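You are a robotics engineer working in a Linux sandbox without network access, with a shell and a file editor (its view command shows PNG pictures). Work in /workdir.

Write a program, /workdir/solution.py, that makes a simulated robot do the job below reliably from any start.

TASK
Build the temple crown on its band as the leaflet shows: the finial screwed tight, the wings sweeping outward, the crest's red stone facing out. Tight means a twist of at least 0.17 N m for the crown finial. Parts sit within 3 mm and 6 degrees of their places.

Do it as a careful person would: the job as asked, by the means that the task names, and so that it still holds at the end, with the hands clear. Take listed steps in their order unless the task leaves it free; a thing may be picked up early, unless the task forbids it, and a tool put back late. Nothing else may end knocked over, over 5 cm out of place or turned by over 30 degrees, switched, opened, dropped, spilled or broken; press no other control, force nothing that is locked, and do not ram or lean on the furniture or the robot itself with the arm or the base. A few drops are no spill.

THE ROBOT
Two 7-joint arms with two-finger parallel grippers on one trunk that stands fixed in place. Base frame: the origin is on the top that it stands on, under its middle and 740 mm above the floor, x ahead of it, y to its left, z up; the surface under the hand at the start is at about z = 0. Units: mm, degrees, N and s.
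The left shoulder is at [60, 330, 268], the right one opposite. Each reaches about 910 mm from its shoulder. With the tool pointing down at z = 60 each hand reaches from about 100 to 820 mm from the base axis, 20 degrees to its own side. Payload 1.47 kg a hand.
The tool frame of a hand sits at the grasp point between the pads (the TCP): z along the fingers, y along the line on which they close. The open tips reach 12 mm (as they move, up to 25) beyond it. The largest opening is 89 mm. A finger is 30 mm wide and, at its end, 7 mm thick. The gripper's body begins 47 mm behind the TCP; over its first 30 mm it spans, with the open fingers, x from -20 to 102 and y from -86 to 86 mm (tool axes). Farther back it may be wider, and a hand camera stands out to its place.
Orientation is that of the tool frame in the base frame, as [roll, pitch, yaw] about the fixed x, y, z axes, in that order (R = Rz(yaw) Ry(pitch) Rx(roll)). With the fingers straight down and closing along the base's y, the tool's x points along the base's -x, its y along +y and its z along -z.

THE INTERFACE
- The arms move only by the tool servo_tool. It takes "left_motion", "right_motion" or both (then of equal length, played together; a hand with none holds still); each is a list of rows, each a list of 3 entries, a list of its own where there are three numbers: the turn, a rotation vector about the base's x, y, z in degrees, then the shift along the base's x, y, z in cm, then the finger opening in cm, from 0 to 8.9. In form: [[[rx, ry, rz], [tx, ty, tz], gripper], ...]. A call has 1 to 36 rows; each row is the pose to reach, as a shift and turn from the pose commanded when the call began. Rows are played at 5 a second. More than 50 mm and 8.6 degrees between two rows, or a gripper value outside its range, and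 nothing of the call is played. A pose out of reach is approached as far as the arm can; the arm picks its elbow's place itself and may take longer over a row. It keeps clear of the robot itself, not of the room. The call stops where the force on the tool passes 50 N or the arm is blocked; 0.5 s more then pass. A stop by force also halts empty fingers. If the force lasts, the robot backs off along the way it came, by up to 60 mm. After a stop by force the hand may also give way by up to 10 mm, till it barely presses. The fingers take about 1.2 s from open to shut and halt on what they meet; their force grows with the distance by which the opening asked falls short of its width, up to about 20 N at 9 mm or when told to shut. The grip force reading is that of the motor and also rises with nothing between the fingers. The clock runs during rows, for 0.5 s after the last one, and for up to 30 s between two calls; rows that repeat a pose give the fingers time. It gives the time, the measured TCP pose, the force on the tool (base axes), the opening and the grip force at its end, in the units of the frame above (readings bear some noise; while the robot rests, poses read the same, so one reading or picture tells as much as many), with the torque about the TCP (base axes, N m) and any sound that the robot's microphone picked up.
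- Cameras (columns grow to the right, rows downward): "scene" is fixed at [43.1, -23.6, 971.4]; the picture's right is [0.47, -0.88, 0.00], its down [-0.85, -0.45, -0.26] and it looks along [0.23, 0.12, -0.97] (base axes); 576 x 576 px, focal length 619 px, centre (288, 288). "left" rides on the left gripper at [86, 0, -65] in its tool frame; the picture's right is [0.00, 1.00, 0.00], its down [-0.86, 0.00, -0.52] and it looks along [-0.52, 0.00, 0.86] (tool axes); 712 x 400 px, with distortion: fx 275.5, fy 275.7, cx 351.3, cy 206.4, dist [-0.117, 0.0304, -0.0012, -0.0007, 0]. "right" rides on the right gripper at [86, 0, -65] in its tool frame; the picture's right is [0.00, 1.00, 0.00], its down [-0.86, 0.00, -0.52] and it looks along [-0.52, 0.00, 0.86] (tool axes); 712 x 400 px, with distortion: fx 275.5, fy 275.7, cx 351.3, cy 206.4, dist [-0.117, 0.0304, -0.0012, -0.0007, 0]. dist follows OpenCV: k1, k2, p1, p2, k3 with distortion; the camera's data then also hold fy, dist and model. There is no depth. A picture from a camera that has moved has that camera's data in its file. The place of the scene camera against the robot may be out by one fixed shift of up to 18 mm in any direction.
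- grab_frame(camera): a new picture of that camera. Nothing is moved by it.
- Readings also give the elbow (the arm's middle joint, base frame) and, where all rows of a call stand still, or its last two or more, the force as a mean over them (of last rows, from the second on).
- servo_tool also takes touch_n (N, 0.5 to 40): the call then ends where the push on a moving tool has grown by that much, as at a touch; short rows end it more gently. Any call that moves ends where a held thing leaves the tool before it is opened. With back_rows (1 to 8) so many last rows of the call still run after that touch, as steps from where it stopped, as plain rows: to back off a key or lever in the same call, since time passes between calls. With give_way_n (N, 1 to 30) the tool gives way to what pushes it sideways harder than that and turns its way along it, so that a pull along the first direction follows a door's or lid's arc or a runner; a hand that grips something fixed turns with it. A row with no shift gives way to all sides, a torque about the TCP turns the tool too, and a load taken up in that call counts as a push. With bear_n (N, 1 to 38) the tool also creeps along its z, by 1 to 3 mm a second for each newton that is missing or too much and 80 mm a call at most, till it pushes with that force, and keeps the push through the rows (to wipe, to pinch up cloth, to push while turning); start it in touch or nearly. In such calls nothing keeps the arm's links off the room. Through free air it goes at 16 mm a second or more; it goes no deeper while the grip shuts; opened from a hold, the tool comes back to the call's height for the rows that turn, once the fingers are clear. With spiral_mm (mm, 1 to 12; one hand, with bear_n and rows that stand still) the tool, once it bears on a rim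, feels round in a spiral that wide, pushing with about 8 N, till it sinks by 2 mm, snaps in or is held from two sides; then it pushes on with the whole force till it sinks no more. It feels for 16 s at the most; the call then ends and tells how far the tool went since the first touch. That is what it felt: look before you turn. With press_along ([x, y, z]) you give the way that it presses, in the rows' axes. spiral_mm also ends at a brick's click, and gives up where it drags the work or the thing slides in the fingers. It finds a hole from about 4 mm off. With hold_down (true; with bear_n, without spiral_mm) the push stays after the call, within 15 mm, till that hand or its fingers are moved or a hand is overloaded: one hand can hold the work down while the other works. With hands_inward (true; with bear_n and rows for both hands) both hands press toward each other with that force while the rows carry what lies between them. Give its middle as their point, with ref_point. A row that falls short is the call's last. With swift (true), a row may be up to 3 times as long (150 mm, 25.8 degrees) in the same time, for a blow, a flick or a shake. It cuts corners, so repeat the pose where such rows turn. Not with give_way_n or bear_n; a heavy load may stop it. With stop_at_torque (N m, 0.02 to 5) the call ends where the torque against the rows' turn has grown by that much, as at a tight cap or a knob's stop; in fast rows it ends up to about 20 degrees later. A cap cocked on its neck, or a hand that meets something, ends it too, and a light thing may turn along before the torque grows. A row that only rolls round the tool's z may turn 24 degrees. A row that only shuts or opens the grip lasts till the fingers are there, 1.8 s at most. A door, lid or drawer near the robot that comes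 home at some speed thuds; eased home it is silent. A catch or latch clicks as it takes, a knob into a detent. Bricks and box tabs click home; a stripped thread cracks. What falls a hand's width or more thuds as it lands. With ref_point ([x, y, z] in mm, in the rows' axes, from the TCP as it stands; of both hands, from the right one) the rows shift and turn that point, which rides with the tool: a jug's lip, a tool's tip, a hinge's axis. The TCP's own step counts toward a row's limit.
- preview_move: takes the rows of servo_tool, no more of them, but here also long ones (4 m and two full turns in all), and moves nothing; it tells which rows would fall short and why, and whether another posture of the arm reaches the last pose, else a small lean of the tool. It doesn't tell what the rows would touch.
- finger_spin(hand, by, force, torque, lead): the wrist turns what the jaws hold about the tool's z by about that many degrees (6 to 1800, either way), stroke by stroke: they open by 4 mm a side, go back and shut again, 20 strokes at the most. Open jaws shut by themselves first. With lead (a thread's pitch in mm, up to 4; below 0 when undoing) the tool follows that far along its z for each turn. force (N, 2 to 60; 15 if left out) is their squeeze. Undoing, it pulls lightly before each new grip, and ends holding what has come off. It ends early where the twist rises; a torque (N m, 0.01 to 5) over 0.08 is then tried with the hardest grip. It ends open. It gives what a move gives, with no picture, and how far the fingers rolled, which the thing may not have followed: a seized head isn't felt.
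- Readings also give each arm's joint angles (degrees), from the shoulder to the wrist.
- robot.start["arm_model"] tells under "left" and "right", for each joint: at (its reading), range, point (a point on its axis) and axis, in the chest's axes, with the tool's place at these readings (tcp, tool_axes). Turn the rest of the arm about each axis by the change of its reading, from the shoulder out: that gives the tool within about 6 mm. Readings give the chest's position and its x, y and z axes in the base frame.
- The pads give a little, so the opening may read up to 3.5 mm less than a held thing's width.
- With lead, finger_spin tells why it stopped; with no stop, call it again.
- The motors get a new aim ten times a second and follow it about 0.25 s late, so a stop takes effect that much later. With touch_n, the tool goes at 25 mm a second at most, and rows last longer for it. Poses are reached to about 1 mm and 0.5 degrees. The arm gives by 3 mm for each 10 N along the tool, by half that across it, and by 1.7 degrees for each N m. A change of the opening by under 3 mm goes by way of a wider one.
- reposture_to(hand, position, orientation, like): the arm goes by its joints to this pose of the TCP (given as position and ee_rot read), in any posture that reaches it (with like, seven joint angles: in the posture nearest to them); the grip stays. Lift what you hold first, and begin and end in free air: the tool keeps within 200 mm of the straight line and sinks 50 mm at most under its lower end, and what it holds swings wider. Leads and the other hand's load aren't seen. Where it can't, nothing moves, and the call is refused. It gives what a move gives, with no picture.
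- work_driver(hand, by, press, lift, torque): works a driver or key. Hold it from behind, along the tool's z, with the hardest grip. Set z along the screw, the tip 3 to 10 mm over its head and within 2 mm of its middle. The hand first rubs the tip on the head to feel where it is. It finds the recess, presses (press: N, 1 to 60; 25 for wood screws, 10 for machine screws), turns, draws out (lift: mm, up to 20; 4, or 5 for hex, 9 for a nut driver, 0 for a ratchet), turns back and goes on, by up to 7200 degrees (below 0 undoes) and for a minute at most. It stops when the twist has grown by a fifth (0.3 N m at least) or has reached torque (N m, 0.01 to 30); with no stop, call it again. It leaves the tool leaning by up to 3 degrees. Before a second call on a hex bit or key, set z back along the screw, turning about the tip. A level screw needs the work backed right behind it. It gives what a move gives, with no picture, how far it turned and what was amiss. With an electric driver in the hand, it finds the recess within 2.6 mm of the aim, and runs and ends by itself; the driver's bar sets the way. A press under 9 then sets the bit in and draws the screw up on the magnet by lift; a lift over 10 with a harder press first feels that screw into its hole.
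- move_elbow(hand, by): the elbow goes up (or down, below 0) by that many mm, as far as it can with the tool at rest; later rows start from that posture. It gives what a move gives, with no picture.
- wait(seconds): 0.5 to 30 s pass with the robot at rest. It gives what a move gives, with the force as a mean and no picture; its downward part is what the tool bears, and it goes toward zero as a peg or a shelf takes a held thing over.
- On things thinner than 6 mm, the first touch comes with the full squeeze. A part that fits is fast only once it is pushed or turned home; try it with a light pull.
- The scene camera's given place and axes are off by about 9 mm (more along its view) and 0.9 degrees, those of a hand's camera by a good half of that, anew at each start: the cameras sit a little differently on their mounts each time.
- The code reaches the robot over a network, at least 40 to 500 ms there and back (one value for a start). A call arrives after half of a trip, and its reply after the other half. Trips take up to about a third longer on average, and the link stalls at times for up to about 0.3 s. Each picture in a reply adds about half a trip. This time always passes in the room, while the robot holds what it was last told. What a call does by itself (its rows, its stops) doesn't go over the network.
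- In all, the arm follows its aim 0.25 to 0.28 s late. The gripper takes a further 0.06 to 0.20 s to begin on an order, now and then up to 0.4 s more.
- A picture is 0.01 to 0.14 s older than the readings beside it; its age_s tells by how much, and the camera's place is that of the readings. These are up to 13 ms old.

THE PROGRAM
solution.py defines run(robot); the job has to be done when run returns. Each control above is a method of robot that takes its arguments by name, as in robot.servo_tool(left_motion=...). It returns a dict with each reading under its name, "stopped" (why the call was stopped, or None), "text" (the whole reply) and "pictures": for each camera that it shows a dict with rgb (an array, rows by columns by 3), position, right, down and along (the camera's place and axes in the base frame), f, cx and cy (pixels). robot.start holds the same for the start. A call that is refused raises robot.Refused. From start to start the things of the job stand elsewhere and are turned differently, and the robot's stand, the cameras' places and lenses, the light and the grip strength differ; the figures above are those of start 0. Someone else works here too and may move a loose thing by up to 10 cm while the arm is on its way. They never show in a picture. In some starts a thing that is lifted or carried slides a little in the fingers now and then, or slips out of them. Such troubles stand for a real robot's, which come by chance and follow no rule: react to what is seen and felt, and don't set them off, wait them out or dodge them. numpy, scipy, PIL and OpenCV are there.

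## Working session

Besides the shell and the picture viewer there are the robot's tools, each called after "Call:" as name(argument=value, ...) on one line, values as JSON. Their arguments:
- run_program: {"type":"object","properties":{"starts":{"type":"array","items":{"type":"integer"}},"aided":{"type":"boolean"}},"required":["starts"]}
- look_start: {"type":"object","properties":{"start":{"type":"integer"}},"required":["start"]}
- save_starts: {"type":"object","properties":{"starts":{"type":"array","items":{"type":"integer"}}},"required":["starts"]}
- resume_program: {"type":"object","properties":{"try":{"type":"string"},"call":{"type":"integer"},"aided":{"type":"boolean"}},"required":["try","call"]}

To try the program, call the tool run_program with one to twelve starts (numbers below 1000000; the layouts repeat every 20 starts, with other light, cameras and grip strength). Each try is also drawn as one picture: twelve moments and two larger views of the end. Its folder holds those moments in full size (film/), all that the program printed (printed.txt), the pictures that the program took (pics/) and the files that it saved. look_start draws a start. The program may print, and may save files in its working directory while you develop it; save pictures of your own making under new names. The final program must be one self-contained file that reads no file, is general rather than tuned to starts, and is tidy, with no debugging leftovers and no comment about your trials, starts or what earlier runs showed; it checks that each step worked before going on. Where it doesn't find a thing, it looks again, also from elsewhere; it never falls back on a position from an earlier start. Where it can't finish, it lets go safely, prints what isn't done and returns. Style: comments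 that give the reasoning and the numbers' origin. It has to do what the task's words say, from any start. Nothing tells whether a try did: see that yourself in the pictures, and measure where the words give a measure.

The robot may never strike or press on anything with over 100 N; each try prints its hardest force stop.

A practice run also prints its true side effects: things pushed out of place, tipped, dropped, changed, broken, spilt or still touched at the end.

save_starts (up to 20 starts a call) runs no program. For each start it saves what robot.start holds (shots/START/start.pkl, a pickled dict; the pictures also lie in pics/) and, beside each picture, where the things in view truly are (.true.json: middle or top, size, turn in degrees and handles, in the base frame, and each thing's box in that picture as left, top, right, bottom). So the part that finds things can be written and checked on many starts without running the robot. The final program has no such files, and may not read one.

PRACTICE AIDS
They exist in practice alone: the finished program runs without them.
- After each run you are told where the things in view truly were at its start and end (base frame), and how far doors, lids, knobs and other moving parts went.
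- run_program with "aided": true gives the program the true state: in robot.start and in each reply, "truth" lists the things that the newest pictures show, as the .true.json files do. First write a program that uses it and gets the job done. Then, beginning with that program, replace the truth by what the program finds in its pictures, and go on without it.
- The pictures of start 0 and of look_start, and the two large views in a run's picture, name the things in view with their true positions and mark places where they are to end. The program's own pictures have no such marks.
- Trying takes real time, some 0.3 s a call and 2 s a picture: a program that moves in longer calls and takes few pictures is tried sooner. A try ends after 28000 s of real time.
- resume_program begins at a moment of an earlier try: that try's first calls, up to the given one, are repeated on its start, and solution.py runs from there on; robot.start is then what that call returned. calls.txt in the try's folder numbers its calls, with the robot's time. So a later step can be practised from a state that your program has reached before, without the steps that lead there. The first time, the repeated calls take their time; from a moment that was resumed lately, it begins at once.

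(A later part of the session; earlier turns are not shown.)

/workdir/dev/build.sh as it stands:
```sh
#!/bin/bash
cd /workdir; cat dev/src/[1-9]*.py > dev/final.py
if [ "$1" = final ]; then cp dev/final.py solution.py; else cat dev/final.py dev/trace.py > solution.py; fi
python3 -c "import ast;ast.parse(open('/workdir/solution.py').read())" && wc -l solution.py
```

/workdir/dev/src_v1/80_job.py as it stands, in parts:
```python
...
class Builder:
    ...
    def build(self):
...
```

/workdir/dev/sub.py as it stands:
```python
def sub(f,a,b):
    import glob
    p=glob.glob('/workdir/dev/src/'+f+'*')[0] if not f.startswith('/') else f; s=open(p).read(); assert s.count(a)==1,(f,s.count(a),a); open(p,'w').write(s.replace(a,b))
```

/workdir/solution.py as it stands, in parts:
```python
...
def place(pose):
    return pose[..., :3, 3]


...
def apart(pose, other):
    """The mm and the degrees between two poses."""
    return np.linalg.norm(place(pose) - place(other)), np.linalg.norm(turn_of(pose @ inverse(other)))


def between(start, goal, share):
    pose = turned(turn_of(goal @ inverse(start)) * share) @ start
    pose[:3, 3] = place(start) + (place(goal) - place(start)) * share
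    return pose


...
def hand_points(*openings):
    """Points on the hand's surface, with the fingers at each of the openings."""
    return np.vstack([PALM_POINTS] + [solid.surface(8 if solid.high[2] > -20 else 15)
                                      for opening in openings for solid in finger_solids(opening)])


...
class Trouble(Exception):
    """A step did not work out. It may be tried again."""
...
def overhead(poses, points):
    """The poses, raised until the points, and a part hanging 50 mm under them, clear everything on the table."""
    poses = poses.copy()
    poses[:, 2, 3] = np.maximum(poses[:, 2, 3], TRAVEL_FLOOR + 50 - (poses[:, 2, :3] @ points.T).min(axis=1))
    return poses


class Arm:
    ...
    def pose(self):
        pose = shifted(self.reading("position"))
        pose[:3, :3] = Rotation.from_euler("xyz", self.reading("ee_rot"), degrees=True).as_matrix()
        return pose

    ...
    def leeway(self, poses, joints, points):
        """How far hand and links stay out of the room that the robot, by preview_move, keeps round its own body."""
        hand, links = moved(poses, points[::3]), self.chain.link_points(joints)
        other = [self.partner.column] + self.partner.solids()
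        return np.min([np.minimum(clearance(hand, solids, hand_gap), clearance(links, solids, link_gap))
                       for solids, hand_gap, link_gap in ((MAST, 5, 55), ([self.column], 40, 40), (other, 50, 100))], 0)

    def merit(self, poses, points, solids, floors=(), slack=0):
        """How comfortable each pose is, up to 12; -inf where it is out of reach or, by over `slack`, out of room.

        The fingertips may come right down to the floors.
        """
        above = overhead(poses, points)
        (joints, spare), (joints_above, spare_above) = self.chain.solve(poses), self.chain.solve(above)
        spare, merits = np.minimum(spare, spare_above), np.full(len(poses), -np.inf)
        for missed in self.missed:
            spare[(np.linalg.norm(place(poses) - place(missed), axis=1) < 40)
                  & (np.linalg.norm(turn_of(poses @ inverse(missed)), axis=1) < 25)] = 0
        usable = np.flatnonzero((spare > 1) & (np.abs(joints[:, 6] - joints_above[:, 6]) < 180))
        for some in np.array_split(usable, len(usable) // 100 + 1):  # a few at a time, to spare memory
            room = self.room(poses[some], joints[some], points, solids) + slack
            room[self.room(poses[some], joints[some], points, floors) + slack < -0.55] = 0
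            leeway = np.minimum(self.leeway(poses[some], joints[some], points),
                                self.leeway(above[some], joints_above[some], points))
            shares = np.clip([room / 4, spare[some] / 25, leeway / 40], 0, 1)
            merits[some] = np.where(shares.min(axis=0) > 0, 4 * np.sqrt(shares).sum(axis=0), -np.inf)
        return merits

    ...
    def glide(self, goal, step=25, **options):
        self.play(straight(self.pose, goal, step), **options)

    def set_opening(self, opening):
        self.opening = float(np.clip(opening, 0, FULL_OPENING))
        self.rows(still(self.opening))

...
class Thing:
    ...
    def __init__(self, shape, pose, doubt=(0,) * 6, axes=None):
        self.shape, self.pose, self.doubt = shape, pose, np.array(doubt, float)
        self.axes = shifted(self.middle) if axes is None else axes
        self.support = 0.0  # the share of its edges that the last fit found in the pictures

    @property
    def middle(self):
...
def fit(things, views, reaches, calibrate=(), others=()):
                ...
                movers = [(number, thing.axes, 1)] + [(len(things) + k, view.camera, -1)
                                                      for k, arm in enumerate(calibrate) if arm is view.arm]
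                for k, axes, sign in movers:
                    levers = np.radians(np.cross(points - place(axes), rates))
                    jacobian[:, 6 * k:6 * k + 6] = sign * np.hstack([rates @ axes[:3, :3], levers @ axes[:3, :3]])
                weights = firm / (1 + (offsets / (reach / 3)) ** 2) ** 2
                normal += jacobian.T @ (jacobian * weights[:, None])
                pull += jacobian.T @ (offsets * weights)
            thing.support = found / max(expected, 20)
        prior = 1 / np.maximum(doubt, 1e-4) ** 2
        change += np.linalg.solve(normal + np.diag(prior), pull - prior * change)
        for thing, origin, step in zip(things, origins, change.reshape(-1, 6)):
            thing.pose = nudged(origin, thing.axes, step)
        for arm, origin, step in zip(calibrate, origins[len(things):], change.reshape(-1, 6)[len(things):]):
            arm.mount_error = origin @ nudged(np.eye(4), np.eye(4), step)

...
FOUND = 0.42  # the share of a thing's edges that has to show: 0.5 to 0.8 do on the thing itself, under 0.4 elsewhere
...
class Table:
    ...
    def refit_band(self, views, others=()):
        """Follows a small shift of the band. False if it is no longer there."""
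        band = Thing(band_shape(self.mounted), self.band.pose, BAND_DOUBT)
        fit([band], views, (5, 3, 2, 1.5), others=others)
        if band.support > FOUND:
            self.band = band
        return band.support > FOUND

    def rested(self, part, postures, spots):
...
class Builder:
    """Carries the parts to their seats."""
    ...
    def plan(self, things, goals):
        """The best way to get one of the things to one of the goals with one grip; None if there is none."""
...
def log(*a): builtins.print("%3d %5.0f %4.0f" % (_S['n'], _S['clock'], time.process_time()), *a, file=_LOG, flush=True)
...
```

View /workdir/view/h5.png

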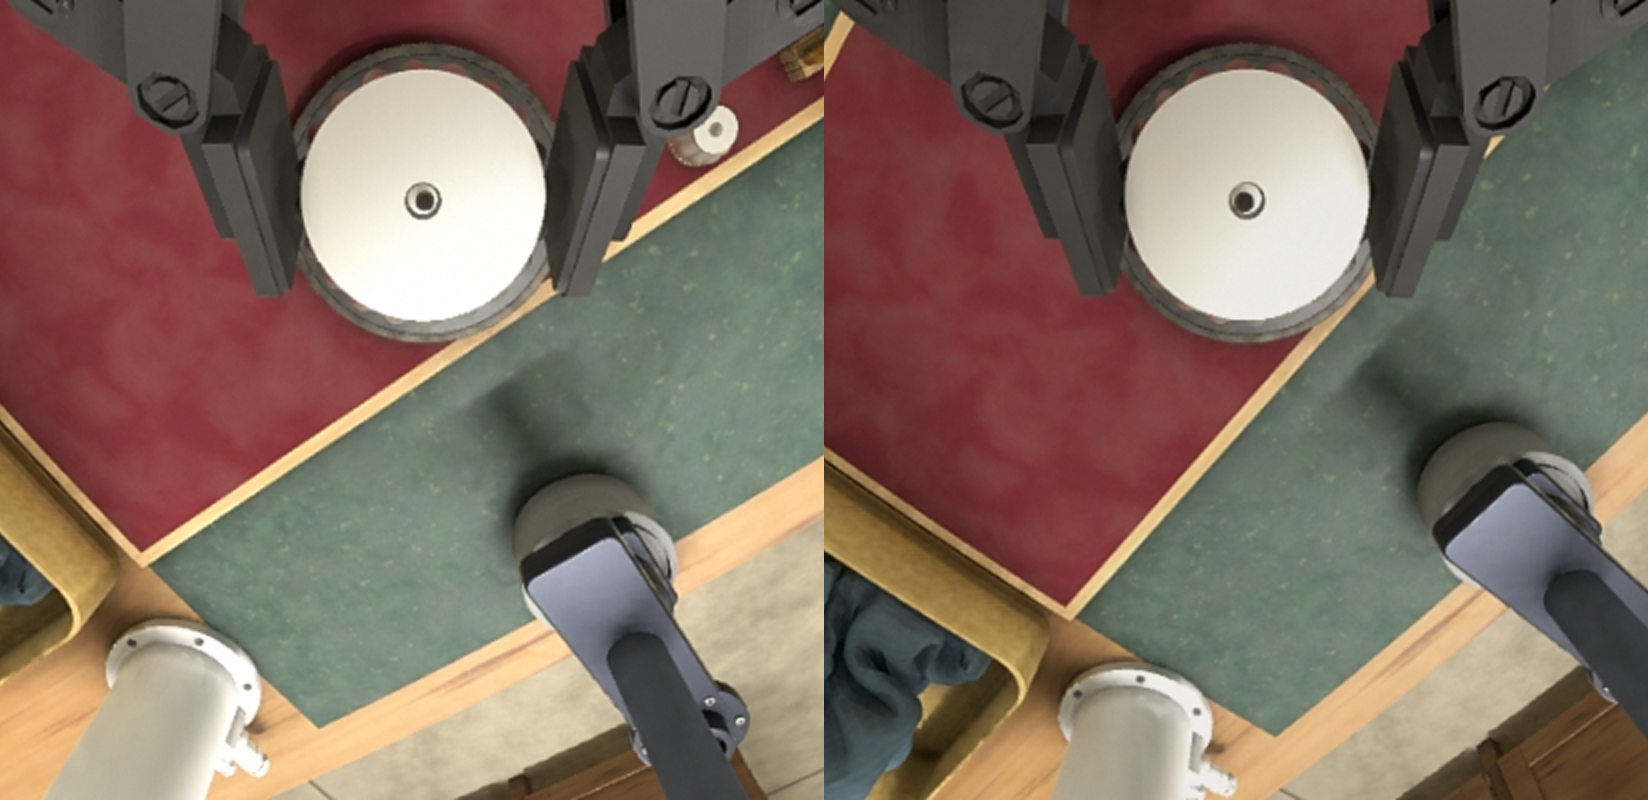

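```bash
cd /workdir && python3 - <<'E'
exec(open('/workdir/dev/sub.py').read())
sub('30','(other, 50, 100))]','(other, 85, 100))]')
sub('30','''spare[(np.linalg.norm(place(poses) - place(missed), axis=1) < 40)''','''spare[(np.linalg.norm((place(poses) - place(missed))[:, :2], axis=1) < 40)''')
sub('40','''        self.support = 0.0  # the share of its edges that the last fit found in the pictures
''','''        self.support = 0.0  # the share of its edges that the last fit found in the pictures
        self.exposed = 0  # the number of edge points that had a chance to show
''')
sub('40','thing.support = found / max(expected, 20)','thing.support, thing.exposed = found / max(expected, 20), expected')
sub('70','''"""Follows a small shift of the band. False if it is no longer there."""''','''"""Follows a small shift of the band. False if the pictures show its place, and it is not there."""''')
sub('70','''        if band.support > FOUND:
            self.band = band
        return band.support > FOUND
''','''        if band.support > FOUND and apart(band.pose, self.band.pose)[0] > 0.7:  # less is the fit's own scatter
            self.band = band
        return band.support > FOUND or band.exposed < 40
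''')
E
cat > dev/hook.py <<'E'

# ---- dev: forced drops
_DROPS = dict(@DROPS@)
_rng = None
_pick0 = Builder.pick
def _pick(s, plan):
    global _rng
    _pick0(s, plan); arm = plan.arm; name = arm.part.name
    _rng = _rng or np.random.default_rng(int(abs(arm.robot.start['left_position'][0] * 100 + arm.robot.start['right_position'][1] * 10)) + @SEED@)
    if _DROPS.get(name, 0) > 0:
        _DROPS[name] -= 1
        up = overhead(arm.pose[None], hand_points(arm.width))[0]; mode = _rng.choice(3, p=[.4, .4, .2])
        if mode == 0: arm.glide(between(arm.pose, up, _rng.uniform(.15, 1)), 45)
        else:
            goal = up.copy(); target = np.array([330, _rng.choice([-60, 60]), 0.]) if mode == 1 else place(s.table.band.pose) + _rng.uniform(-40, 40, 3)
            goal[:2, 3] += (target - place(up))[:2] * (_rng.uniform(.1, 1) if mode == 1 else 1)
            arm.glide(up, 45); arm.glide(goal, 45)
        log('FORCED DROP', name, mode, place(arm.pose)); arm.set_opening(arm.width + 8); arm.set_opening(0)
        raise Trouble('forced drop of ' + name)
Builder.pick = _pick
E
cat > dev/drop.sh <<'E'
#!/bin/bash
# usage: drop.sh "{'finial':1}" seed
cd /workdir; dev/build.sh >/dev/null; sed "s/@DROPS@/$1/; s/@SEED@/${2:-0}/" dev/hook.py >> solution.py; python3 -c "import ast;ast.parse(open('/workdir/solution.py').read())" && echo built
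E
chmod +x dev/drop.sh; dev/drop.sh "{'finial':1,'fan':1,'wing':1,'crest':1}" 0
(python3 dev/p1.py 0 > /tmp/p0.txt 2>&1 & python3 dev/p1.py 1 > /tmp/p1.txt 2>&1; wait; sort -n /tmp/p0.txt /tmp/p1.txt | cut -c1-90)
```

```text
built
 0  | r w58 t+40 20 2s | l w46 t-50 16 1s | NONE small tier | l w24 t+0 24 2s | l w82 t+0 
 1  | l w58 t-40 19 2s | l w46 t+0 23 2s | r w33 t-15 20 2s | l w24 t-15 23 2s | r w82 t+0
 2  | l w58 t+40 20 2s | l w46 t-50 17 2s | l w33 t-30 20 1s | r w24 t+0 24 2s | r w82 t+0
 3  | r w58 t+40 20 2s | r w46 t-15 20 2s | r w33 t+0 23 3s | l w24 t+0 24 2s | l w82 t+0 
 4  | l w58 t+40 18 2s | l w46 t+0 23 2s | r w33 t+0 23 2s | r w24 t+0 24 2s | r w4 t-20 2
 5  | l w58 t+40 20 2s | r w46 t+15 20 2s | r w33 t+0 23 2s | r w24 t+0 23 2s | r w82 t+0 
 6  | r w58 t+40 19 2s | r w46 t+0 21 2s | r w33 t+0 23 3s | r w24 t-15 22 2s | r w82 t+0 
 7  | l w58 t+40 20 2s | r w46 t+0 22 2s | l w33 t+0 23 3s | l w24 t-30 19 1s | r w82 t+0 
 8  | l w58 t+40 20 2s | r w46 t+0 22 2s | r w33 t+0 23 2s | l w24 t+0 24 2s | r w82 t+0 2
 9  | l w58 t+40 20 2s | r w46 t-15 21 2s | l w33 t+0 23 3s | r w24 t+0 23 2s | r w82 t+0 
10  | r w58 t-40 19 2s | r w46 t+0 23 3s | l w33 t+0 23 2s | r w24 t+0 24 2s | l w82 t+0 2
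11  | r w58 t+40 20 2s | r w46 t-15 20 3s | r w33 t-15 20 2s | r w24 t-30 22 1s | r w82 t+
12  | l w58 t+40 20 3s | l w46 t-15 21 2s | r w33 t+0 23 3s | r w24 t+0 24 2s | r w4 t-20 
13  | l w58 t+40 20 3s | l w46 t+0 23 2s | r w33 t-15 20 2s | l w24 t+50 18 1s | r w82 t+0
14  | l w58 t+40 18 2s | l w46 t+0 23 2s | l w33 t+0 21 2s | r w24 t+0 23 2s | r w82 t+0 2
15  | r w58 t+40 20 2s | r w46 t+0 21 2s | l w33 t-30 18 1s | r w24 t+0 24 2s | r w4 t+20 
16  | r w58 t+40 19 3s | l w46 t+0 23 2s | l w33 t+0 23 2s | r w24 t+0 24 2s | r w82 t+0 2
17  | l w58 t+40 20 2s | r w46 t-15 20 2s | r w33 t-30 20 2s | r w24 t+0 24 3s | r w82 t+0
18  | r w58 t+40 20 2s | r w46 t+0 23 3s | l w33 t+0 20 2s | r w24 t-15 21 2s | l w82 t+0 
19  | l w58 t-40 20 3s | r w46 t+0 23 2s | r w33 t+0 22 2s | r w24 t+0 24 2s | r w82 t+0 2
```

Call:
run_program(starts=[0,7,16,11], aided=true)

```text
start 0: the program ran to its end; ended at 1856 s after 817 calls; force stops 0; side effects: none; picture: runs/023_start0/film.png
truly, at the start (base frame, mm): bedded crown band middle [300.0, 64.0, 85.0], turned 149.0 degrees; large crown tier middle [276.0, 313.0, 28.0], turned 8.0 degrees; medium crown tier middle [148.0, 207.0, 21.0], turned -132.0 degrees; small crown tier middle [109.0, -74.0, 12.0], turned -55.0 degrees; round crown fan middle [355.0, -150.0, 60.0], turned -90.0 degrees; leaf crest middle [195.0, -150.0, 48.0], turned -90.0 degrees; crown wing middle [275.0, -105.0, 46.0], turned -90.0 degrees; crown wing middle [275.0, -205.0, 46.0], turned -90.0 degrees; crown finial middle [423.0, 228.0, 33.0], turned 144.0 degrees; red work board middle [320.0, 50.0, 13.0], turned -90.0 degrees; blue work t-shirt middle [299.0, 490.0, 50.0]; crown leaflet middle [610.0, 56.0, 133.0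], turned -89.0 degrees; yellow polishing cloth middle [541.0, 441.0, 20.0]; washing basket middle [385.0, 494.0, 30.0], turned -90.0 degrees; folded blue t-shirt middle [345.0, -436.0, 29.0], turned -90.0 degrees; pink polishing cloth middle [539.0, 544.0, 27.0]
truly, at the end (base frame, mm): bedded crown band middle [300.0, 64.0, 85.0], turned 149.0 degrees; large crown tier middle [300.0, 63.0, 82.0], turned -36.0 degrees; medium crown tier middle [299.0, 64.0, 111.0], turned 179.0 degrees; small crown tier middle [109.0, -74.0, 12.0], turned -55.0 degrees; round crown fan middle [355.0, -150.0, 60.0], turned -90.0 degrees; leaf crest middle [195.0, -150.0, 48.0], turned -90.0 degrees; crown wing middle [275.0, -105.0, 46.0], turned -90.0 degrees; crown wing middle [275.0, -205.0, 46.0], turned -90.0 degrees; crown finial middle [423.0, 228.0, 33.0], turned 144.0 degrees; wooden cloth tray middle [355.0, 695.0, 10.0], turned 0.0 degrees; blue work t-shirt middle [299.0, 490.0, 50.0]; washing basket middle [385.0, 494.0, 30.0], turned -90.0 degrees; folded blue t-shirt middle [345.0, -436.0, 29.0], turned -90.0 degrees
Trouble: no hand can get the small tier to its place
Trouble: no hand can get the small tier to its place
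Trouble: no hand can get the small tier to its place
Trouble: no hand can get the small tier to its place
Trouble: no hand can get the small tier to its place
Trouble: no hand can get the small tier to its place
Trouble: no hand can get the small tier to its place
Trouble: no hand can get the small tier to its place
Trouble: no hand can get the small tier to its place
Trouble: no hand can get the small tier to its place
Trouble: no hand can get the small tier to its place
Trouble: no hand can get the small tier to its place
Not done: small tier, finial, fan, wing, wing, crest

start 7: the program ran to its end; ended at 3365 s after 1783 calls; force stops 0; side effects: none; picture: runs/023_start7/film.png
truly, at the start (base frame, mm): bedded crown band middle [260.0, -50.0, 85.0], turned -90.0 degrees; large crown tier middle [445.0, -58.0, 28.0], turned 45.0 degrees; medium crown tier middle [137.0, 101.0, 14.0], turned 62.0 degrees; small crown tier middle [352.0, 63.0, 24.0], turned 156.0 degrees; round crown fan middle [355.0, -250.0, 60.0], turned -90.0 degrees; leaf crest middle [195.0, -250.0, 48.0], turned -90.0 degrees; crown wing middle [275.0, -205.0, 46.0], turned -90.0 degrees; crown wing middle [275.0, -305.0, 46.0], turned -90.0 degrees; crown finial middle [163.0, 236.0, 33.0], turned -48.0 degrees; crown leaflet middle [604.0, 3.0, 133.0], turned -89.0 degrees; red work board middle [320.0, -50.0, 13.0], turned -90.0 degrees; yellow polishing cloth middle [541.0, 341.0, 20.0]; washing basket middle [385.0, 394.0, 30.0], turned -90.0 degrees; blue work t-shirt middle [299.0, 391.0, 50.0]; folded blue t-shirt middle [346.0, -536.0, 29.0], turned -89.0 degrees; folded blue t-shirt middle [359.0, -534.0, 9.0], turned -91.0 degrees
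truly, at the end (base frame, mm): bedded crown band middle [260.0, -50.0, 85.0], turned -90.0 degrees; large crown tier middle [261.0, -50.0, 81.0], turned -92.0 degrees; medium crown tier middle [260.0, -50.0, 110.0], turned 117.0 degrees; small crown tier middle [260.0, -50.0, 135.0], turned 44.0 degrees; round crown fan middle [300.0, -50.0, 94.0], turned -90.0 degrees; leaf crest middle [373.0, -227.0, 22.0], turned -116.0 degrees; crown wing middle [260.0, 3.0, 80.0], turned 90.0 degrees; crown wing middle [260.0, -102.0, 80.0], turned -90.0 degrees; crown finial middle [260.0, -50.0, 168.0], turned -125.0 degrees; stamped ingot middle [355.0, 870.0, 8.0], turned -80.0 degrees; wooden cloth tray middle [355.0, 595.0, 10.0], turned 0.0 degrees; folded blue t-shirt middle [346.0, -536.0, 29.0], turned -89.0 degrees; folded blue t-shirt middle [359.0, -534.0, 9.0], turned -91.0 degrees; round gilt casket middle [435.0, 940.0, 10.0], turned -90.0 degrees
truly, parts that move: red gift box inner wall turns from 90 (shut) to 0 (open) degrees: -0 at the start, -0 to -0 on the way, -0 at the end
Trouble: forced drop of finial
Trouble: forced drop of fan
Trouble: forced drop of wing
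Trouble: the wing is not to be seen in the hand
Trouble: the wing is not to be seen in the hand
Trouble: the wing is not to be seen in the hand
Trouble: the wing had to be put down for a new grip
Trouble: the wing is not to be seen in the hand
Trouble: the wing is not to be seen in the hand
Trouble: the wing is not to be seen in the hand
Trouble: forced drop of crest
Trouble: no hand can get the crest to its place
Trouble: no hand can get the crest to its place
Trouble: no hand can get the crest to its place
Trouble: the right arm cannot reach its goal
Trouble: the left arm cannot reach its goal
Trouble: no hand can get the crest to its place
Trouble: no hand can get the crest to its place
Trouble: the left arm cannot reach its goal
Trouble: no hand can get the crest to its place
Trouble: no hand can get the crest to its place
Trouble: no hand can get the crest to its place
Not done: crest

start 16: the program ran to its end; ended at 5597 s after 2331 calls; force stops 0; side effects: none; picture: runs/023_start16/film.png
truly, at the start (base frame, mm): bedded crown band middle [382.0, -89.0, 85.0], turned 80.0 degrees; large crown tier middle [163.0, -74.0, 28.0], turned -96.0 degrees; medium crown tier middle [274.0, 41.0, 26.0], turned -99.0 degrees; small crown tier middle [426.0, 201.0, 24.0], turned -7.0 degrees; round crown fan middle [355.0, -250.0, 60.0], turned -90.0 degrees; leaf crest middle [195.0, -250.0, 48.0], turned -90.0 degrees; crown wing middle [275.0, -205.0, 46.0], turned -90.0 degrees; crown wing middle [275.0, -305.0, 46.0], turned -90.0 degrees; crown finial middle [244.0, 188.0, 33.0], turned -157.0 degrees; crown leaflet middle [611.0, -21.0, 133.0], turned -89.0 degrees; folded blue t-shirt middle [345.0, -536.0, 29.0], turned -90.0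 degrees; folded blue t-shirt middle [359.0, -534.0, 9.0], turned -91.0 degrees; red work board middle [320.0, -50.0, 13.0], turned -90.0 degrees; yellow polishing cloth middle [541.0, 341.0, 20.0]; washing basket middle [385.0, 394.0, 30.0], turned -90.0 degrees; blue work t-shirt middle [299.0, 390.0, 50.0]
truly, at the end (base frame, mm): bedded crown band middle [382.0, -89.0, 85.0], turned 80.0 degrees; large crown tier middle [381.0, -88.0, 81.0], turned -156.0 degrees; medium crown tier middle [382.0, -89.0, 110.0], turned -175.0 degrees; small crown tier middle [382.0, -88.0, 135.0], turned -165.0 degrees; round crown fan middle [342.0, -88.0, 102.0], turned 80.0 degrees; leaf crest middle [195.0, -250.0, 48.0], turned -90.0 degrees; crown wing middle [391.0, -38.0, 80.0], turned 80.0 degrees; crown wing middle [286.0, -227.0, 21.0], turned -65.0 degrees; crown finial middle [382.0, -89.0, 168.0], turned -1.0 degrees; folded blue t-shirt middle [345.0, -536.0, 29.0], turned -90.0 degrees; folded blue t-shirt middle [359.0, -534.0, 9.0], turned -91.0 degrees
truly, parts that move: red gift box inner wall turns from 90 (shut) to 0 (open) degrees: -0 at the start, -0 to -0 on the way, -0 at the end
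Trouble: the left arm cannot reach its goal
Trouble: the right arm cannot reach its goal
Trouble: forced drop of finial
Trouble: the right arm cannot reach its goal
Trouble: the right arm cannot reach its goal
Trouble: the right arm cannot reach its goal
Trouble: forced drop of fan
Trouble: the fingers did not close properly on the fan
Trouble: no hand can get the fan to its place
Trouble: no hand can get the fan to its place
Trouble: forced drop of wing
Trouble: the wing is not to be seen in the hand
Trouble: the wing is not to be seen in the hand
Trouble: the wing is not to be seen in the hand
Trouble: the wing had to be put down for a new grip
Trouble: no hand can get the wing to its place
Trouble: no hand can get the wing to its place
Trouble: no hand can get the wing to its place
Trouble: no hand can get the wing to its place
Trouble: no hand can get the wing to its place
Trouble: no hand can get the wing to its place
Trouble: no hand can get the wing to its place
Trouble: no hand can get the wing to its place
Trouble: no hand can get the wing to its place
Trouble: no hand can get the wing to its place
Trouble: no hand can get the wing to its place
Trouble: no hand can get the wing to its place
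Not done: wing, crest

start 11: the program ran to its end; ended at 382 s after 240 calls; force stops 0; side effects: crown tier large is still touched; picture: runs/023_start11/film.png
truly, at the start (base frame, mm): bedded crown band middle [167.0, -112.0, 85.0], turned -105.0 degrees; large crown tier middle [350.0, -127.0, 28.0], turned 7.0 degrees; medium crown tier middle [124.0, 46.0, 14.0], turned -126.0 degrees; small crown tier middle [177.0, 173.0, 24.0], turned -9.0 degrees; round crown fan middle [355.0, -250.0, 60.0], turned -90.0 degrees; leaf crest middle [195.0, -250.0, 48.0], turned -90.0 degrees; crown wing middle [275.0, -205.0, 46.0], turned -90.0 degrees; crown wing middle [275.0, -305.0, 46.0], turned -90.0 degrees; crown finial middle [398.0, 241.0, 33.0], turned -104.0 degrees; red work board middle [320.0, -50.0, 13.0], turned -90.0 degrees; crown leaflet middle [608.0, -37.0, 133.0], turned -88.0 degrees; folded blue t-shirt middle [346.0, -536.0, 29.0], turned -89.0 degrees; folded blue t-shirt middle [359.0, -534.0, 9.0], turned -91.0 degrees
truly, at the end (base frame, mm): bedded crown band middle [167.0, -112.0, 85.0], turned -105.0 degrees; large crown tier middle [224.0, -767.0, 278.0], turned 48.0 degrees; medium crown tier middle [124.0, 46.0, 14.0], turned -126.0 degrees; small crown tier middle [177.0, 173.0, 24.0], turned -9.0 degrees; round crown fan middle [355.0, -250.0, 60.0], turned -90.0 degrees; leaf crest middle [195.0, -250.0, 48.0], turned -90.0 degrees; crown wing middle [275.0, -205.0, 46.0], turned -90.0 degrees; crown wing middle [275.0, -305.0, 46.0], turned -90.0 degrees; crown finial middle [398.0, 241.0, 33.0], turned -104.0 degrees; red work board middle [320.0, -50.0, 13.0], turned -90.0 degrees; folded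 blue t-shirt middle [346.0, -536.0, 29.0], turned -89.0 degrees; folded blue t-shirt middle [359.0, -534.0, 9.0], turned -91.0 degrees; crown leaflet middle [608.0, -37.0, 133.0], turned -88.0 degrees
truly, parts that move: red gift box inner wall turns from 90 (shut) to 0 (open) degrees: -0 at the start, -0 to -0 on the way, -0 at the end; red gift box wall top turns from 90 (shut) to 0 (open) degrees: -0 at the start, -0 to -0 on the way, -0 at the end
Trouble: the right arm cannot reach its goal
Trouble: the right arm cannot reach its goal
Trouble: there is no room for the hand as it holds the large tier
Trouble: the right arm cannot reach its goal
Trouble: the right arm cannot reach its goal
Trouble: the right arm cannot reach its goal
Trouble: the right arm cannot reach its goal
Trouble: the right arm cannot reach its goal
Trouble: the right arm cannot reach its goal
Trouble: the right arm cannot reach its goal
Trouble: the right arm cannot reach its goal
Trouble: the right arm cannot reach its goal
Trouble: the right arm cannot reach its goal
Trouble: the right arm cannot reach its goal
Trouble: the right arm cannot reach its goal
Trouble: the right arm cannot reach its goal
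Trouble: the right arm cannot reach its goal
Trouble: the right arm cannot reach its goal
Trouble: the right arm cannot reach its goal
Trouble: the right arm cannot reach its goal
Trouble: the right arm cannot reach its goal
Trouble: the right arm cannot reach its goal
Trouble: the right arm cannot reach its goal
Trouble: the right arm cannot reach its goal
Trouble: the right arm cannot reach its goal
Trouble: the right arm cannot reach its goal
Trouble: the right arm cannot reach its goal
Trouble: the right arm cannot reach its goal
Trouble: the right arm cannot reach its goal
Trouble: the right arm cannot reach its goal
Trouble: the right arm cannot reach its goal
Trouble: the right arm cannot reach its goal
Trouble: the right arm cannot reach its goal
Trouble: the right arm cannot reach its goal
Trouble: the right arm cannot reach its goal
Trouble: the right arm cannot reach its goal
Trouble: the right arm cannot reach its goal
Trouble: the right arm cannot reach its goal
Trouble: the right arm cannot reach its goal
Trouble: the right arm cannot reach its goal
Trouble: the right arm cannot reach its goal
Trouble: the right arm cannot reach its goal
Trouble: the right arm cannot reach its goal
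Not done: the hands are not clear
Not done: large tier, medium tier, small tier, finial, fan, wing, wing, crest
```

```bash
cd /workdir; W=210 dev/lg 023_start11 | grep -v 'PRINT\|find_parts\|at seat None' | head -32; echo; W=210 dev/lg 023_start16 | grep -B2 'TROUBLE.*reach' | head -24
```

```text
 31    48    8 no view left (array([ 170.7, -108.5,   70. ]), np.float64(-145.78567657198784), -5, 235)
 31    48    8 no view left (array([ 170.7, -108.5,   70. ]), np.float64(-75.78567657198784), -5, 235)
 32    49    8     route 2 left [139.1 -73.2 267.1] [228.1 -69.5 270.6] [  77.  -16.    3.  128.   -2.   64. -147.] [ 61. -10.  -1. 121.  16.  68.  88.]
 68    97   14 band [ 167. -112.   85.] tilt 0 yaw -105 sup 0.73 | err [-0.  0.  0.] true tilt 0 yaw -105.0 board [320.  -49.8  -0. ] 0.84 [array([-1.2, -1. , -1.6, -0.5, -0.9,  0.5]), array([ 4.1, -0.2,  3.9, 
 81   149   99 PLAN large tier right 19.7 w58 grip [-3.   0.  28.3] z [0.64, -0.0, -0.77] x [0.77, 0.0, 0.64] tool [ 347.5 -125.    40.6] heading -36 [ 55.   6.  -1. 150. -65.  45. 146.]
 85   159   99   hover large tier [ 350.  -126.6   27.8] tilt 0 yaw -156 sup 0.80 | err [ 0.   0.4 -0.2] true tilt 0 yaw 7.0
 95   170   99   picked w 57.9 27.4 view 16
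 96   172   99     REFUSED reposture_to it found no way there; nothing moved {'hand': array('right', dtype='<U5'), 'position': array([330. , -63. , 280.9]), 'orientation': array([-180. ,  -40. ,   89.9]), 'like
 96   172   99 TROUBLE in travel the right arm cannot reach its goal
 96   172   99     REFUSED reposture_to it found no way there; nothing moved {'hand': array('right', dtype='<U5'), 'position': array([330. ,  -3. , 280.9]), 'orientation': array([-180. ,  -40. ,   89.9]), 'like
 96   172   99 TROUBLE in travel the right arm cannot reach its goal
 96   172   99     REFUSED reposture_to it found no way there; nothing moved {'hand': array('right', dtype='<U5'), 'position': array([ 330. , -123. ,  280.9]), 'orientation': array([-180. ,  -40. ,   89.9]), 'l
 96   172   99 TROUBLE in travel the right arm cannot reach its goal
 96   172  100     route 2 right [ 346.8 -125.9  281.5] [331.3 -62.7 280.9] [ 54. -26.   5. 140. -39.  74. 109.] [  26.  -21.   -3.  136.   41.   72. -107.]
 96   172  100     REFUSED reposture_to it found no way there; nothing moved {'hand': array('right', dtype='<U5'), 'position': array([ 298.9, -119.1,  281.8]), 'orientation': array([-179.6,    7.3,   40. ]), 'l
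 96   172  100 TROUBLE in travel the right arm cannot reach its goal
 96   172  100     route 2 right [ 346.8 -125.9  281.5] [331.3  -2.7 280.9] [ 54. -26.   5. 140. -39.  74. 109.] [  35.  -16.   -3.  132.   44.   65. -102.]
107   190  101   held views [17, 18] w 57.3 kept sup 0.64 foot moved [0.2 0.1 0.5] turn [ 0.2 -0.5  0.1] large tier [329.4   1.6 245.8] tilt 1 yaw 115 sup 0.67 | err [ 0.4 -0.4 -0.2] true tilt 1 yaw 153.0
107   190  102 TROUBLE in bring there is no room for the hand as it holds the large tier
111   201  102     servo_tool right {'touch_n': 4} [359.4 -50.2  54.4] w 57.3 F [0.0, -0.3, 0.8] | stopped in row 18 (right hand): the force on the tool changed by as much as was asked; the commanded pose now l
170   294  119 PLAN large tier right 19.7 w58 grip [-3.   0.  28.3] z [0.64, -0.0, -0.77] x [0.77, 0.0, 0.64] tool [339.1 -65.3  40.7] heading 4 [  51.    4.   -0.  154. -103.   29.  145.]
174   303  120   hover large tier [342.  -65.1  27.9] tilt 0 yaw -161 sup 0.82 | err [-0.  -0.1 -0.1] true tilt 0 yaw 79.0
190   320  120   picked w 58.1 27.1 view 30
201   336  121   held views [31, 32] w 58.1 kept sup 0.62 foot moved [-0.   0.   0.1] turn [0.1 0.2 0. ] large tier [329.2   0.3 245.6] tilt 0 yaw 65 sup 0.62 | err [0.2 0.3 0.6] true tilt 0 yaw 139.0
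206   342  121   refit False [33] band [ 167. -112.   85.] tilt 0 yaw -105 sup 0.73 | err [-0.  0.  0.] true tilt 0 yaw -105.0
225   367  124 no view left (array([ 167.3, -111.5,   70. ]), np.float64(-146.29410880377378), -5, 235)
225   367  124 no view left (array([ 167.3, -111.5,   70. ]), np.float64(-76.2941088037738), -5, 235)
226   369  124     route 2 left [136.6 -76.5 268.4] [225.  -73.  270.6] [  78.  -15.    2.  127.   -2.   64. -147.] [ 61.  -9.  -1. 121.  16.  68.  88.]
236   382  127 band [ 167.1 -111.8   85. ] tilt 0 yaw -105 sup 0.74 | err [0.1 0.2 0. ] true tilt 0 yaw -105.0 board [320.1 -49.9  -0. ] 0.84 [array([-1.2, -1. , -1.6, -0.5, -0.9,  0.5]), array([ 4.3, -0.5,  3.
236   382  128     route 0 right [ 229.3 -770.1  289.6] [329.8 -62.8 281.1] [-64.  -1.  -5. 108.   0.  73. -39.] [ 37. -35.  -7. 150.  40.  50. -82.]
236   382  128 TROUBLE in travel the right arm cannot reach its goal
236   382  128     route 0 right [ 229.3 -770.1  289.6] [329.8 -62.8 281.1] [-64.  -1.  -5. 108.   0.  73. -39.] [ 37. -35.  -7. 150.  40.  50. -82.]

160   292  109 PLAN medium tier left 22.7 w46 grip [ 0.   0.  25.7] z [0.0, -0.0, -1.0] x [1.0, 0.0, 0.0] tool [274.1  41.1  38. ] heading 7 [ 53.   2.   0. 151.   1.  26.  59.]
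160   292  109     REFUSED reposture_to it found no way there; nothing moved {'hand': array('left', dtype='<U4'), 'position': array([274.1,  41.1, 267.4]), 'orientation': array([180. ,   0.7,   6.8]), 'like': a
160   292  109 TROUBLE in travel the left arm cannot reach its goal
160   292  109 PRINT Trouble: the left arm cannot reach its goal
173   313  110     REFUSED reposture_to it found no way there; nothing moved {'hand': array('right', dtype='<U5'), 'position': array([ 229.8, -770. ,  290. ]), 'orientation': array([180.,   0., -30.]), 'like': 
173   313  110 TROUBLE in travel the right arm cannot reach its goal
--
443   820  315     route 2 right [272.7 182.8 282.5] [329.9 -78.  392.8] [  56.    3.   16.  110.  -14.   51. -142.] [  6. -16.  -4. 163. 109. 112.  37.]
444   823  315     REFUSED reposture_to it found no way there; nothing moved {'hand': array('right', dtype='<U5'), 'position': array([329.9, -78. , 392.8]), 'orientation': array([ 0.4, 60.1, 90. ]), 'like': arr
444   823  315 TROUBLE in travel the right arm cannot reach its goal
444   823  315 PRINT Trouble: the right arm cannot reach its goal
445   825  315     REFUSED reposture_to it found no way there; nothing moved {'hand': array('right', dtype='<U5'), 'position': array([329.9, -18. , 392.8]), 'orientation': array([ 0.4, 60.1, 90. ]), 'like': arr
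445   825  315 TROUBLE in travel the right arm cannot reach its goal
445   825  315 PRINT Trouble: the right arm cannot reach its goal
445   825  315     REFUSED reposture_to it found no way there; nothing moved {'hand': array('right', dtype='<U5'), 'position': array([ 329.9, -138. ,  392.8]), 'orientation': array([ 0.4, 60.1, 90. ]), 'like': 
445   825  315 TROUBLE in travel the right arm cannot reach its goal
--
552  1024  338   held views [84, 85] w 24.7 kept sup 0.58 foot moved [0.1 0.  0.1] turn [ 0.  1. -0.] finial [330.4  60.  251.9] tilt 1 yaw 90 sup 0.55 | err [0.4 0.  0.9] true tilt 1 yaw 15.0
553  1026  338     REFUSED reposture_to it found no way there; nothing moved {'hand': array('left', dtype='<U4'), 'position': array([365. , -86.1, 296.4]), 'orientation': array([179.8,  45.9, 170.1]), 'like': a
553  1026  338 TROUBLE in travel the left arm cannot reach its goal
```

```bash
cd /workdir && W=200 dev/lg 023_start7 | grep -v 'PRINT\|find_parts\|at seat None\|touch_n\|route 2' | awk '/FORCED DROP finial/{f=1} f' | head -90
```

```text
292   428  114 FORCED DROP finial 1 [317.6 -39.1 284.7]
293   429  114     servo_tool left {} [317.8 -38.7 283.8] w 32.8 F [-1.0, 0.6, 0.0] | heard: thud
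294   430  114 TROUBLE in step forced drop of finial
348   517  127   changed spots [array([111. , 323.1,  22. ]), array([399. , -55.1,  22. ]), array([166.8, 222.5,  22. ]), array([ 126.8, -330.9,   22. ])]
348   517  127 no view left (array([111. , 323.1,  25. ]), np.float64(-142.70868695460936), -5, np.int64(235))
348   517  127 no view left (array([111. , 323.1,  25. ]), np.float64(-52.70868695460936), -5, np.int64(235))
348   517  127 no view left (array([111. , 323.1,  25. ]), np.float64(37.29131304539064), -5, np.int64(235))
348   517  127 no view left (array([111. , 323.1,  25. ]), np.float64(127.29131304539064), -5, np.int64(235))
348   517  127 no view right (array([111. , 323.1,  25. ]), np.float64(-4.452499648399069), -5, np.int64(235))
348   517  127 no view right (array([111. , 323.1,  25. ]), np.float64(85.54750035160093), -5, np.int64(235))
348   517  128 no view right (array([111. , 323.1,  25. ]), np.float64(175.54750035160095), -5, np.int64(235))
367   542  134   tumbled [49, 50, 51, 52] finial [395.2 -44.5  22.6] tilt 101 yaw -39 sup 0.80 | err [ 0.2  0.5 -0.4] true tilt 101 yaw -135.0
370   551  137 PLAN finial right 17.0 w24 grip [19.4  0.  17.3] z [-0.97, -0.0, -0.26] x [0.26, 0.0, -0.97] tool [395.3 -44.5  42.4] heading -33 [ 52.  14.  -4. 136. -46.  35. 121.]
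374   561  137   hover finial [394.9 -44.4  22.6] tilt 101 yaw -33 sup 0.91 | err [-0.1  0.6 -0.4] true tilt 101 yaw -135.0
391   578  137   picked w 24.5 27.8 view 53
400   594  138   held views [54, 55] w 24.5 kept sup 0.54 foot moved [-0.   0.  -0.2] turn [-0.   0.4  0. ] finial [329.8 -60.5 251. ] tilt 1 yaw -90 sup 0.39 | err [-0.2 -0.5 -0. ] true tilt 1 yaw -1
410   606  138   inserted off [ 0.3 -0.6 -0.8] F [ 1.1  0.3 -0.5] [ 12.   2.  -2. 149.  66.  87.  27.]
428   628  139   at seat ('finial [260.1 -49.9 174.6] tilt 0 yaw -90 sup 0.68 | err [0.1 0.1 0.6] true tilt 0 yaw -103.0', 'off', array([-0.1, -0.1,  6.6]))
443   711  140     finger_spin left {'by': 1800, 'force': 15, 'torque': 0.25, 'lead': 1.5} [259.8 -49.7 178.9] w 37.7 F [0.2, 0.1, 0.5] | fingers rolled: 1050.0 / strokes: 7
444   773  140     finger_spin left {'by': 1800, 'force': 15, 'torque': 0.25, 'lead': 1.5} [260.1 -50.1 175.6] w 36.8 F [-0.2, -0.3, 1.0] | fingers rolled: 900.0 / strokes: 6
445   809  140     finger_spin left {'by': 1800, 'force': 15, 'torque': 0.25, 'lead': 1.5} [259.5 -49.4 174.9] w 36.8 F [0.4, -0.5, -0.1] | fingers rolled: 228.0 / strokes: 4 / stopped: the twist at t
464   835  141   at seat ('finial [260.1 -49.7 168.3] tilt 0 yaw -90 sup 0.73 | err [0.1 0.3 0.3] true tilt 0 yaw -125.0', 'off', array([-0.1,  0. ,  0.3]))
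467   839  143 PLAN fan right 22.9 w82 grip [-0.   1.7 57.7] z [0.0, -0.34, -0.94] x [0.0, 0.94, -0.34] tool [ 356.7 -249.9   70.9] heading -0 [ 12.   0.   0. 144.   6.  56.   8.]
471   846  143   hover fan [ 355.  -249.8   60.1] tilt 0 yaw -90 sup 0.71 | err [-0.   0.2  0.1] true tilt 0 yaw -90.0
485   862  143   picked w 81.0 27.4 view 64
486   863  143 FORCED DROP fan 0 [ 355.5 -250.6  247.9]
487   864  143     servo_tool right {} [ 355.8 -250.5  248.1] w 89.0 F [-1.1, 0.8, 0.2] | heard: thud
488   866  143 TROUBLE in step forced drop of fan
543   955  158 PLAN fan right 22.9 w82 grip [-0.   1.7 57.7] z [0.0, -0.34, -0.94] x [0.0, 0.94, -0.34] tool [ 356.8 -249.8   71.1] heading 0 [ 13.   1.   0. 143.   5.  56.   9.]
547   962  158   hover fan [ 355.  -250.2   60.3] tilt 1 yaw -90 sup 0.74 | err [-0.  -0.2  0.3] true tilt 0 yaw -90.0
559   976  158   picked w 81.4 27.2 view 76
567   990  159   held views [77, 78] w 81.4 kept sup 0.63 foot moved [ 0.4 -0.1  0.2] turn [ 0.1  0.3 -0.1] fan [330.3 -60.8 276.3] tilt 0 yaw -180 sup 0.64 | err [0.3 0.2 0.3] true tilt 1 yaw -180.0
577  1003  159   inserted off [-0.1 -0.2  0.3] F [-0.1  0.4  1.3] [ 42.   3.   0. 134.  15.  59.  33.]
594  1022  160   at seat ('fan [300.  -49.8  93.9] tilt 0 yaw -90 sup 0.75 | err [-0.   0.2 -0.1] true tilt 0 yaw -90.0', 'off', array([-0. , -0.2, -0. ]))
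597  1027  163 PLAN wing right 19.0 w4 grip [ 6.  -0.  68.6] z [0.0, 0.0, -1.0] x [-1.0, 0.0, 0.0] tool [ 275.  -205.5   82.3] heading 90 [ 30. -30.  -0. 171.   0.  39. -60.]
601  1036  163   hover wing [ 274.9 -204.9   45.7] tilt 0 yaw -90 sup 0.98 | err [-0.1  0.1 -0.3] true tilt 0 yaw -90.0
617  1052  163   picked w 3.7 25.2 view 83
618  1053  163 FORCED DROP wing 0 [ 274.4 -205.2  144.1]
620  1055  163 TROUBLE in step forced drop of wing
675  1144  179 PLAN wing right 19.1 w4 grip [ 6.  -0.  68.6] z [0.0, 0.0, -1.0] x [-1.0, 0.0, 0.0] tool [ 275.2 -205.7   82. ] heading 92 [ 30. -30.  -0. 171.   0.  39. -62.]
679  1152  179   hover wing [ 274.7 -205.2   45.5] tilt 1 yaw -89 sup 0.84 | err [-0.3 -0.2 -0.5] true tilt 0 yaw -88.0
684  1160  179   picked w 3.7 25.3 view 95
686  1164  179 no view left (array([330., -60., 250.]), np.float64(90.0), -45, 200)
686  1164  179 TROUBLE in show the wing is not to be seen in the hand
687  1165  179 no view left (array([330., -60., 250.]), np.float64(110.0), -45, 200)
687  1165  179 TROUBLE in show the wing is not to be seen in the hand
688  1166  179 no view left (array([330., -60., 250.]), np.float64(70.0), -45, 200)
688  1166  179 TROUBLE in show the wing is not to be seen in the hand
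689  1167  180 no view left (array([330., -60., 250.]), np.float64(90.0), -45, 200)
689  1167  180 TROUBLE in show the wing is not to be seen in the hand
690  1168  180 no view left (array([330., -60., 250.]), np.float64(90.0), -45, 200)
690  1168  180 TROUBLE in show the wing is not to be seen in the hand
750  1268  195   changed spots [array([230.3, 105. ,  22. ]), array([ 291.7, -213. ,   22. ]), array([ 132.2, -328.5,   22. ]), array([132.5, 308.6,  22. ])]
769  1292  234   tumbled [107, 108, 109, 110] wing [227.2 116.2  26. ] tilt 76 yaw -115 sup 0.56 | err [0.2 0.2 1. ] true tilt 74 yaw -110.0
772  1327  236 PLAN wing right 17.9 w4 grip [17.1 -0.  49.4] z [-0.77, 0.0, -0.64] x [-0.64, 0.0, 0.77] tool [ 274.8 -316.8   63.3] heading 91 [ -34.   -5.   -1.  162.   44.   65. -160.]
776  1336  236   hover wing [ 275.4 -305.1   46. ] tilt 0 yaw -90 sup 0.81 | err [ 0.4 -0.1 -0. ] true tilt 0 yaw -90.0
793  1354  237   picked w 3.6 25.1 view 111
799  1368  237   held views [112] w 3.6 kept sup 0.62 foot moved [ 0.1 -0.   0.1] turn [-0.   0.2  0. ] wing [334.7 -61.6 264.8] tilt 0 yaw -25 sup 0.62 | err [ 0.7  0.4 -0.2] true tilt 0 yaw -25.0
812  1383  237   inserted off [-0.5  0.5  0.9] F [0.6 1.5 1. ] [  20.  -25.    3.  175.   85.   47. -138.]
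830  1407  238   at seat ('wing [ 259.5 -101.9   78.6] tilt 1 yaw -90 sup 0.72 | err [-0.5  0.1 -1.4] true tilt 0 yaw -90.0', 'off', array([-0.4, -1.2, -0.5]))
833  1412  239 PLAN none wing
833  1412  246 PLAN wing right 20.2 w4 grip [-7.3 -0.  49.1] z [0.5, 0.0, -0.87] x [-0.87, 0.0, -0.5] tool [222.9 103.6  42.7] heading 68 [ 68.  26.   0. 157.  -3. -49.   1.]
837  1426  246   hover wing [227.2 115.9  26. ] tilt 76 yaw -115 sup 0.94 | err [ 0.2 -0.1  1. ] true tilt 74 yaw -110.0
846  1438  246   picked w 3.6 25.3 view 117
854  1453  247   held views [118] w 3.6 kept sup 0.57 foot moved [-0.2 -0.1  0.4] turn [ 0.1 -0.2  0. ] wing [335.8 -60.2 266.1] tilt 0 yaw 0 sup 0.62 | err [-0.2 -0.2  0.1] true tilt 1 yaw 0.0
859  1461  247   inserted off [0.4 0.3 0.9] F [-0.2 -0.5  0.5] [ 29. -18.   3. 167. -32.  52. -34.]
861  1464  247 TROUBLE in step the wing had to be put down for a new grip
916  1554  261 PLAN wing right 19.9 w4 grip [19.3  0.  60.6] z [-0.5, -0.0, -0.87] x [0.87, 0.0, -0.5] tool [ 275.2 -319.6   74.8] heading -89 [-18. -26.  -4. 172.  34.  52.  43.]
920  1561  261   hover wing [ 274.9 -306.1   46.3] tilt 0 yaw -89 sup 0.58 | err [-0.1 -1.1  0.3] true tilt 0 yaw -90.0
938  1580  261   picked w 3.9 25.4 view 130
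940  1585  262     route 0 left [230.6 769.7 289.8] [248.9  36.7 322.6] [-62.  -2.  -7. 108.  -0.  73. -39.] [  56.  -60.    3.  165.   -7.   31. -166.]
940  1585  262 TROUBLE in travel the left arm cannot reach its goal
940  1585  262 no view left (array([330., -60., 250.]), np.float64(90.0), -45, 200)
940  1585  262 TROUBLE in show the wing is not to be seen in the hand
941  1587  263     route 0 left [230.6 769.7 289.8] [220.7   3.1 322.6] [-62.  -2.  -7. 108.  -0.  73. -39.] [  66.  -48.   10.  155.  -34.   44. -116.]
941  1587  263 TROUBLE in travel the left arm cannot reach its goal
941  1587  263 no view left (array([330., -60., 250.]), np.float64(110.0), -45, 200)
941  1587  263 TROUBLE in show the wing is not to be seen in the hand
942  1589  263 no view left (array([330., -60., 250.]), np.float64(70.0), -45, 200)
942  1589  263 TROUBLE in show the wing is not to be seen in the hand
943  1590  263 no view left (array([330., -60., 250.]), np.float64(90.0), -45, 200)
943  1590  263 TROUBLE in show the wing is not to be seen in the hand
944  1591  264 no view left (array([330., -60., 250.]), np.float64(90.0), -45, 200)
944  1591  264 TROUBLE in show the wing is not to be seen in the hand
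1004  1690  277   changed spots [array([235.1, 116. ,  22. ]), array([ 289.5, -314.8,   22. ]), array([ 130.3, -331.9,   22. ]), array([131.5, 308.8,  22. ])]
1023  1714  317   tumbled [142, 143, 144, 145] wing [231.3 127.9  29.7] tilt 99 yaw -108 sup 0.68 | err [ 0.3 -0.1  0.7] true tilt 101 yaw -111.0
1026  1749  318 PLAN wing right 20.8 w4 grip [21.6  0.  44. ] z [-0.77, -0.0, -0.64] x [0.64, 0.0, -0.77] tool [226.2 114.5  43.7] heading 68 [ 70.  30.  -0. 155.   0. -54.   1.]
1030  1758  318   hover wing [231.2 128.   29.7] tilt 99 yaw -108 sup 0.93 | err [ 0.2 -0.   0.7] true tilt 101 yaw -111.0
1043  1772  318   picked w 3.5 25.6 view 146
1051  1790  319   held views [147] w 3.5 kept sup 0.63 foot moved [-0.3 -0.   0.1] turn [0.1 1.4 0.2] wing [335.1 -62.1 262.9] tilt 1 yaw -25 sup 0.75 | err [ 0.1 -0.1 -0.1] true tilt 2 yaw -25.0
```

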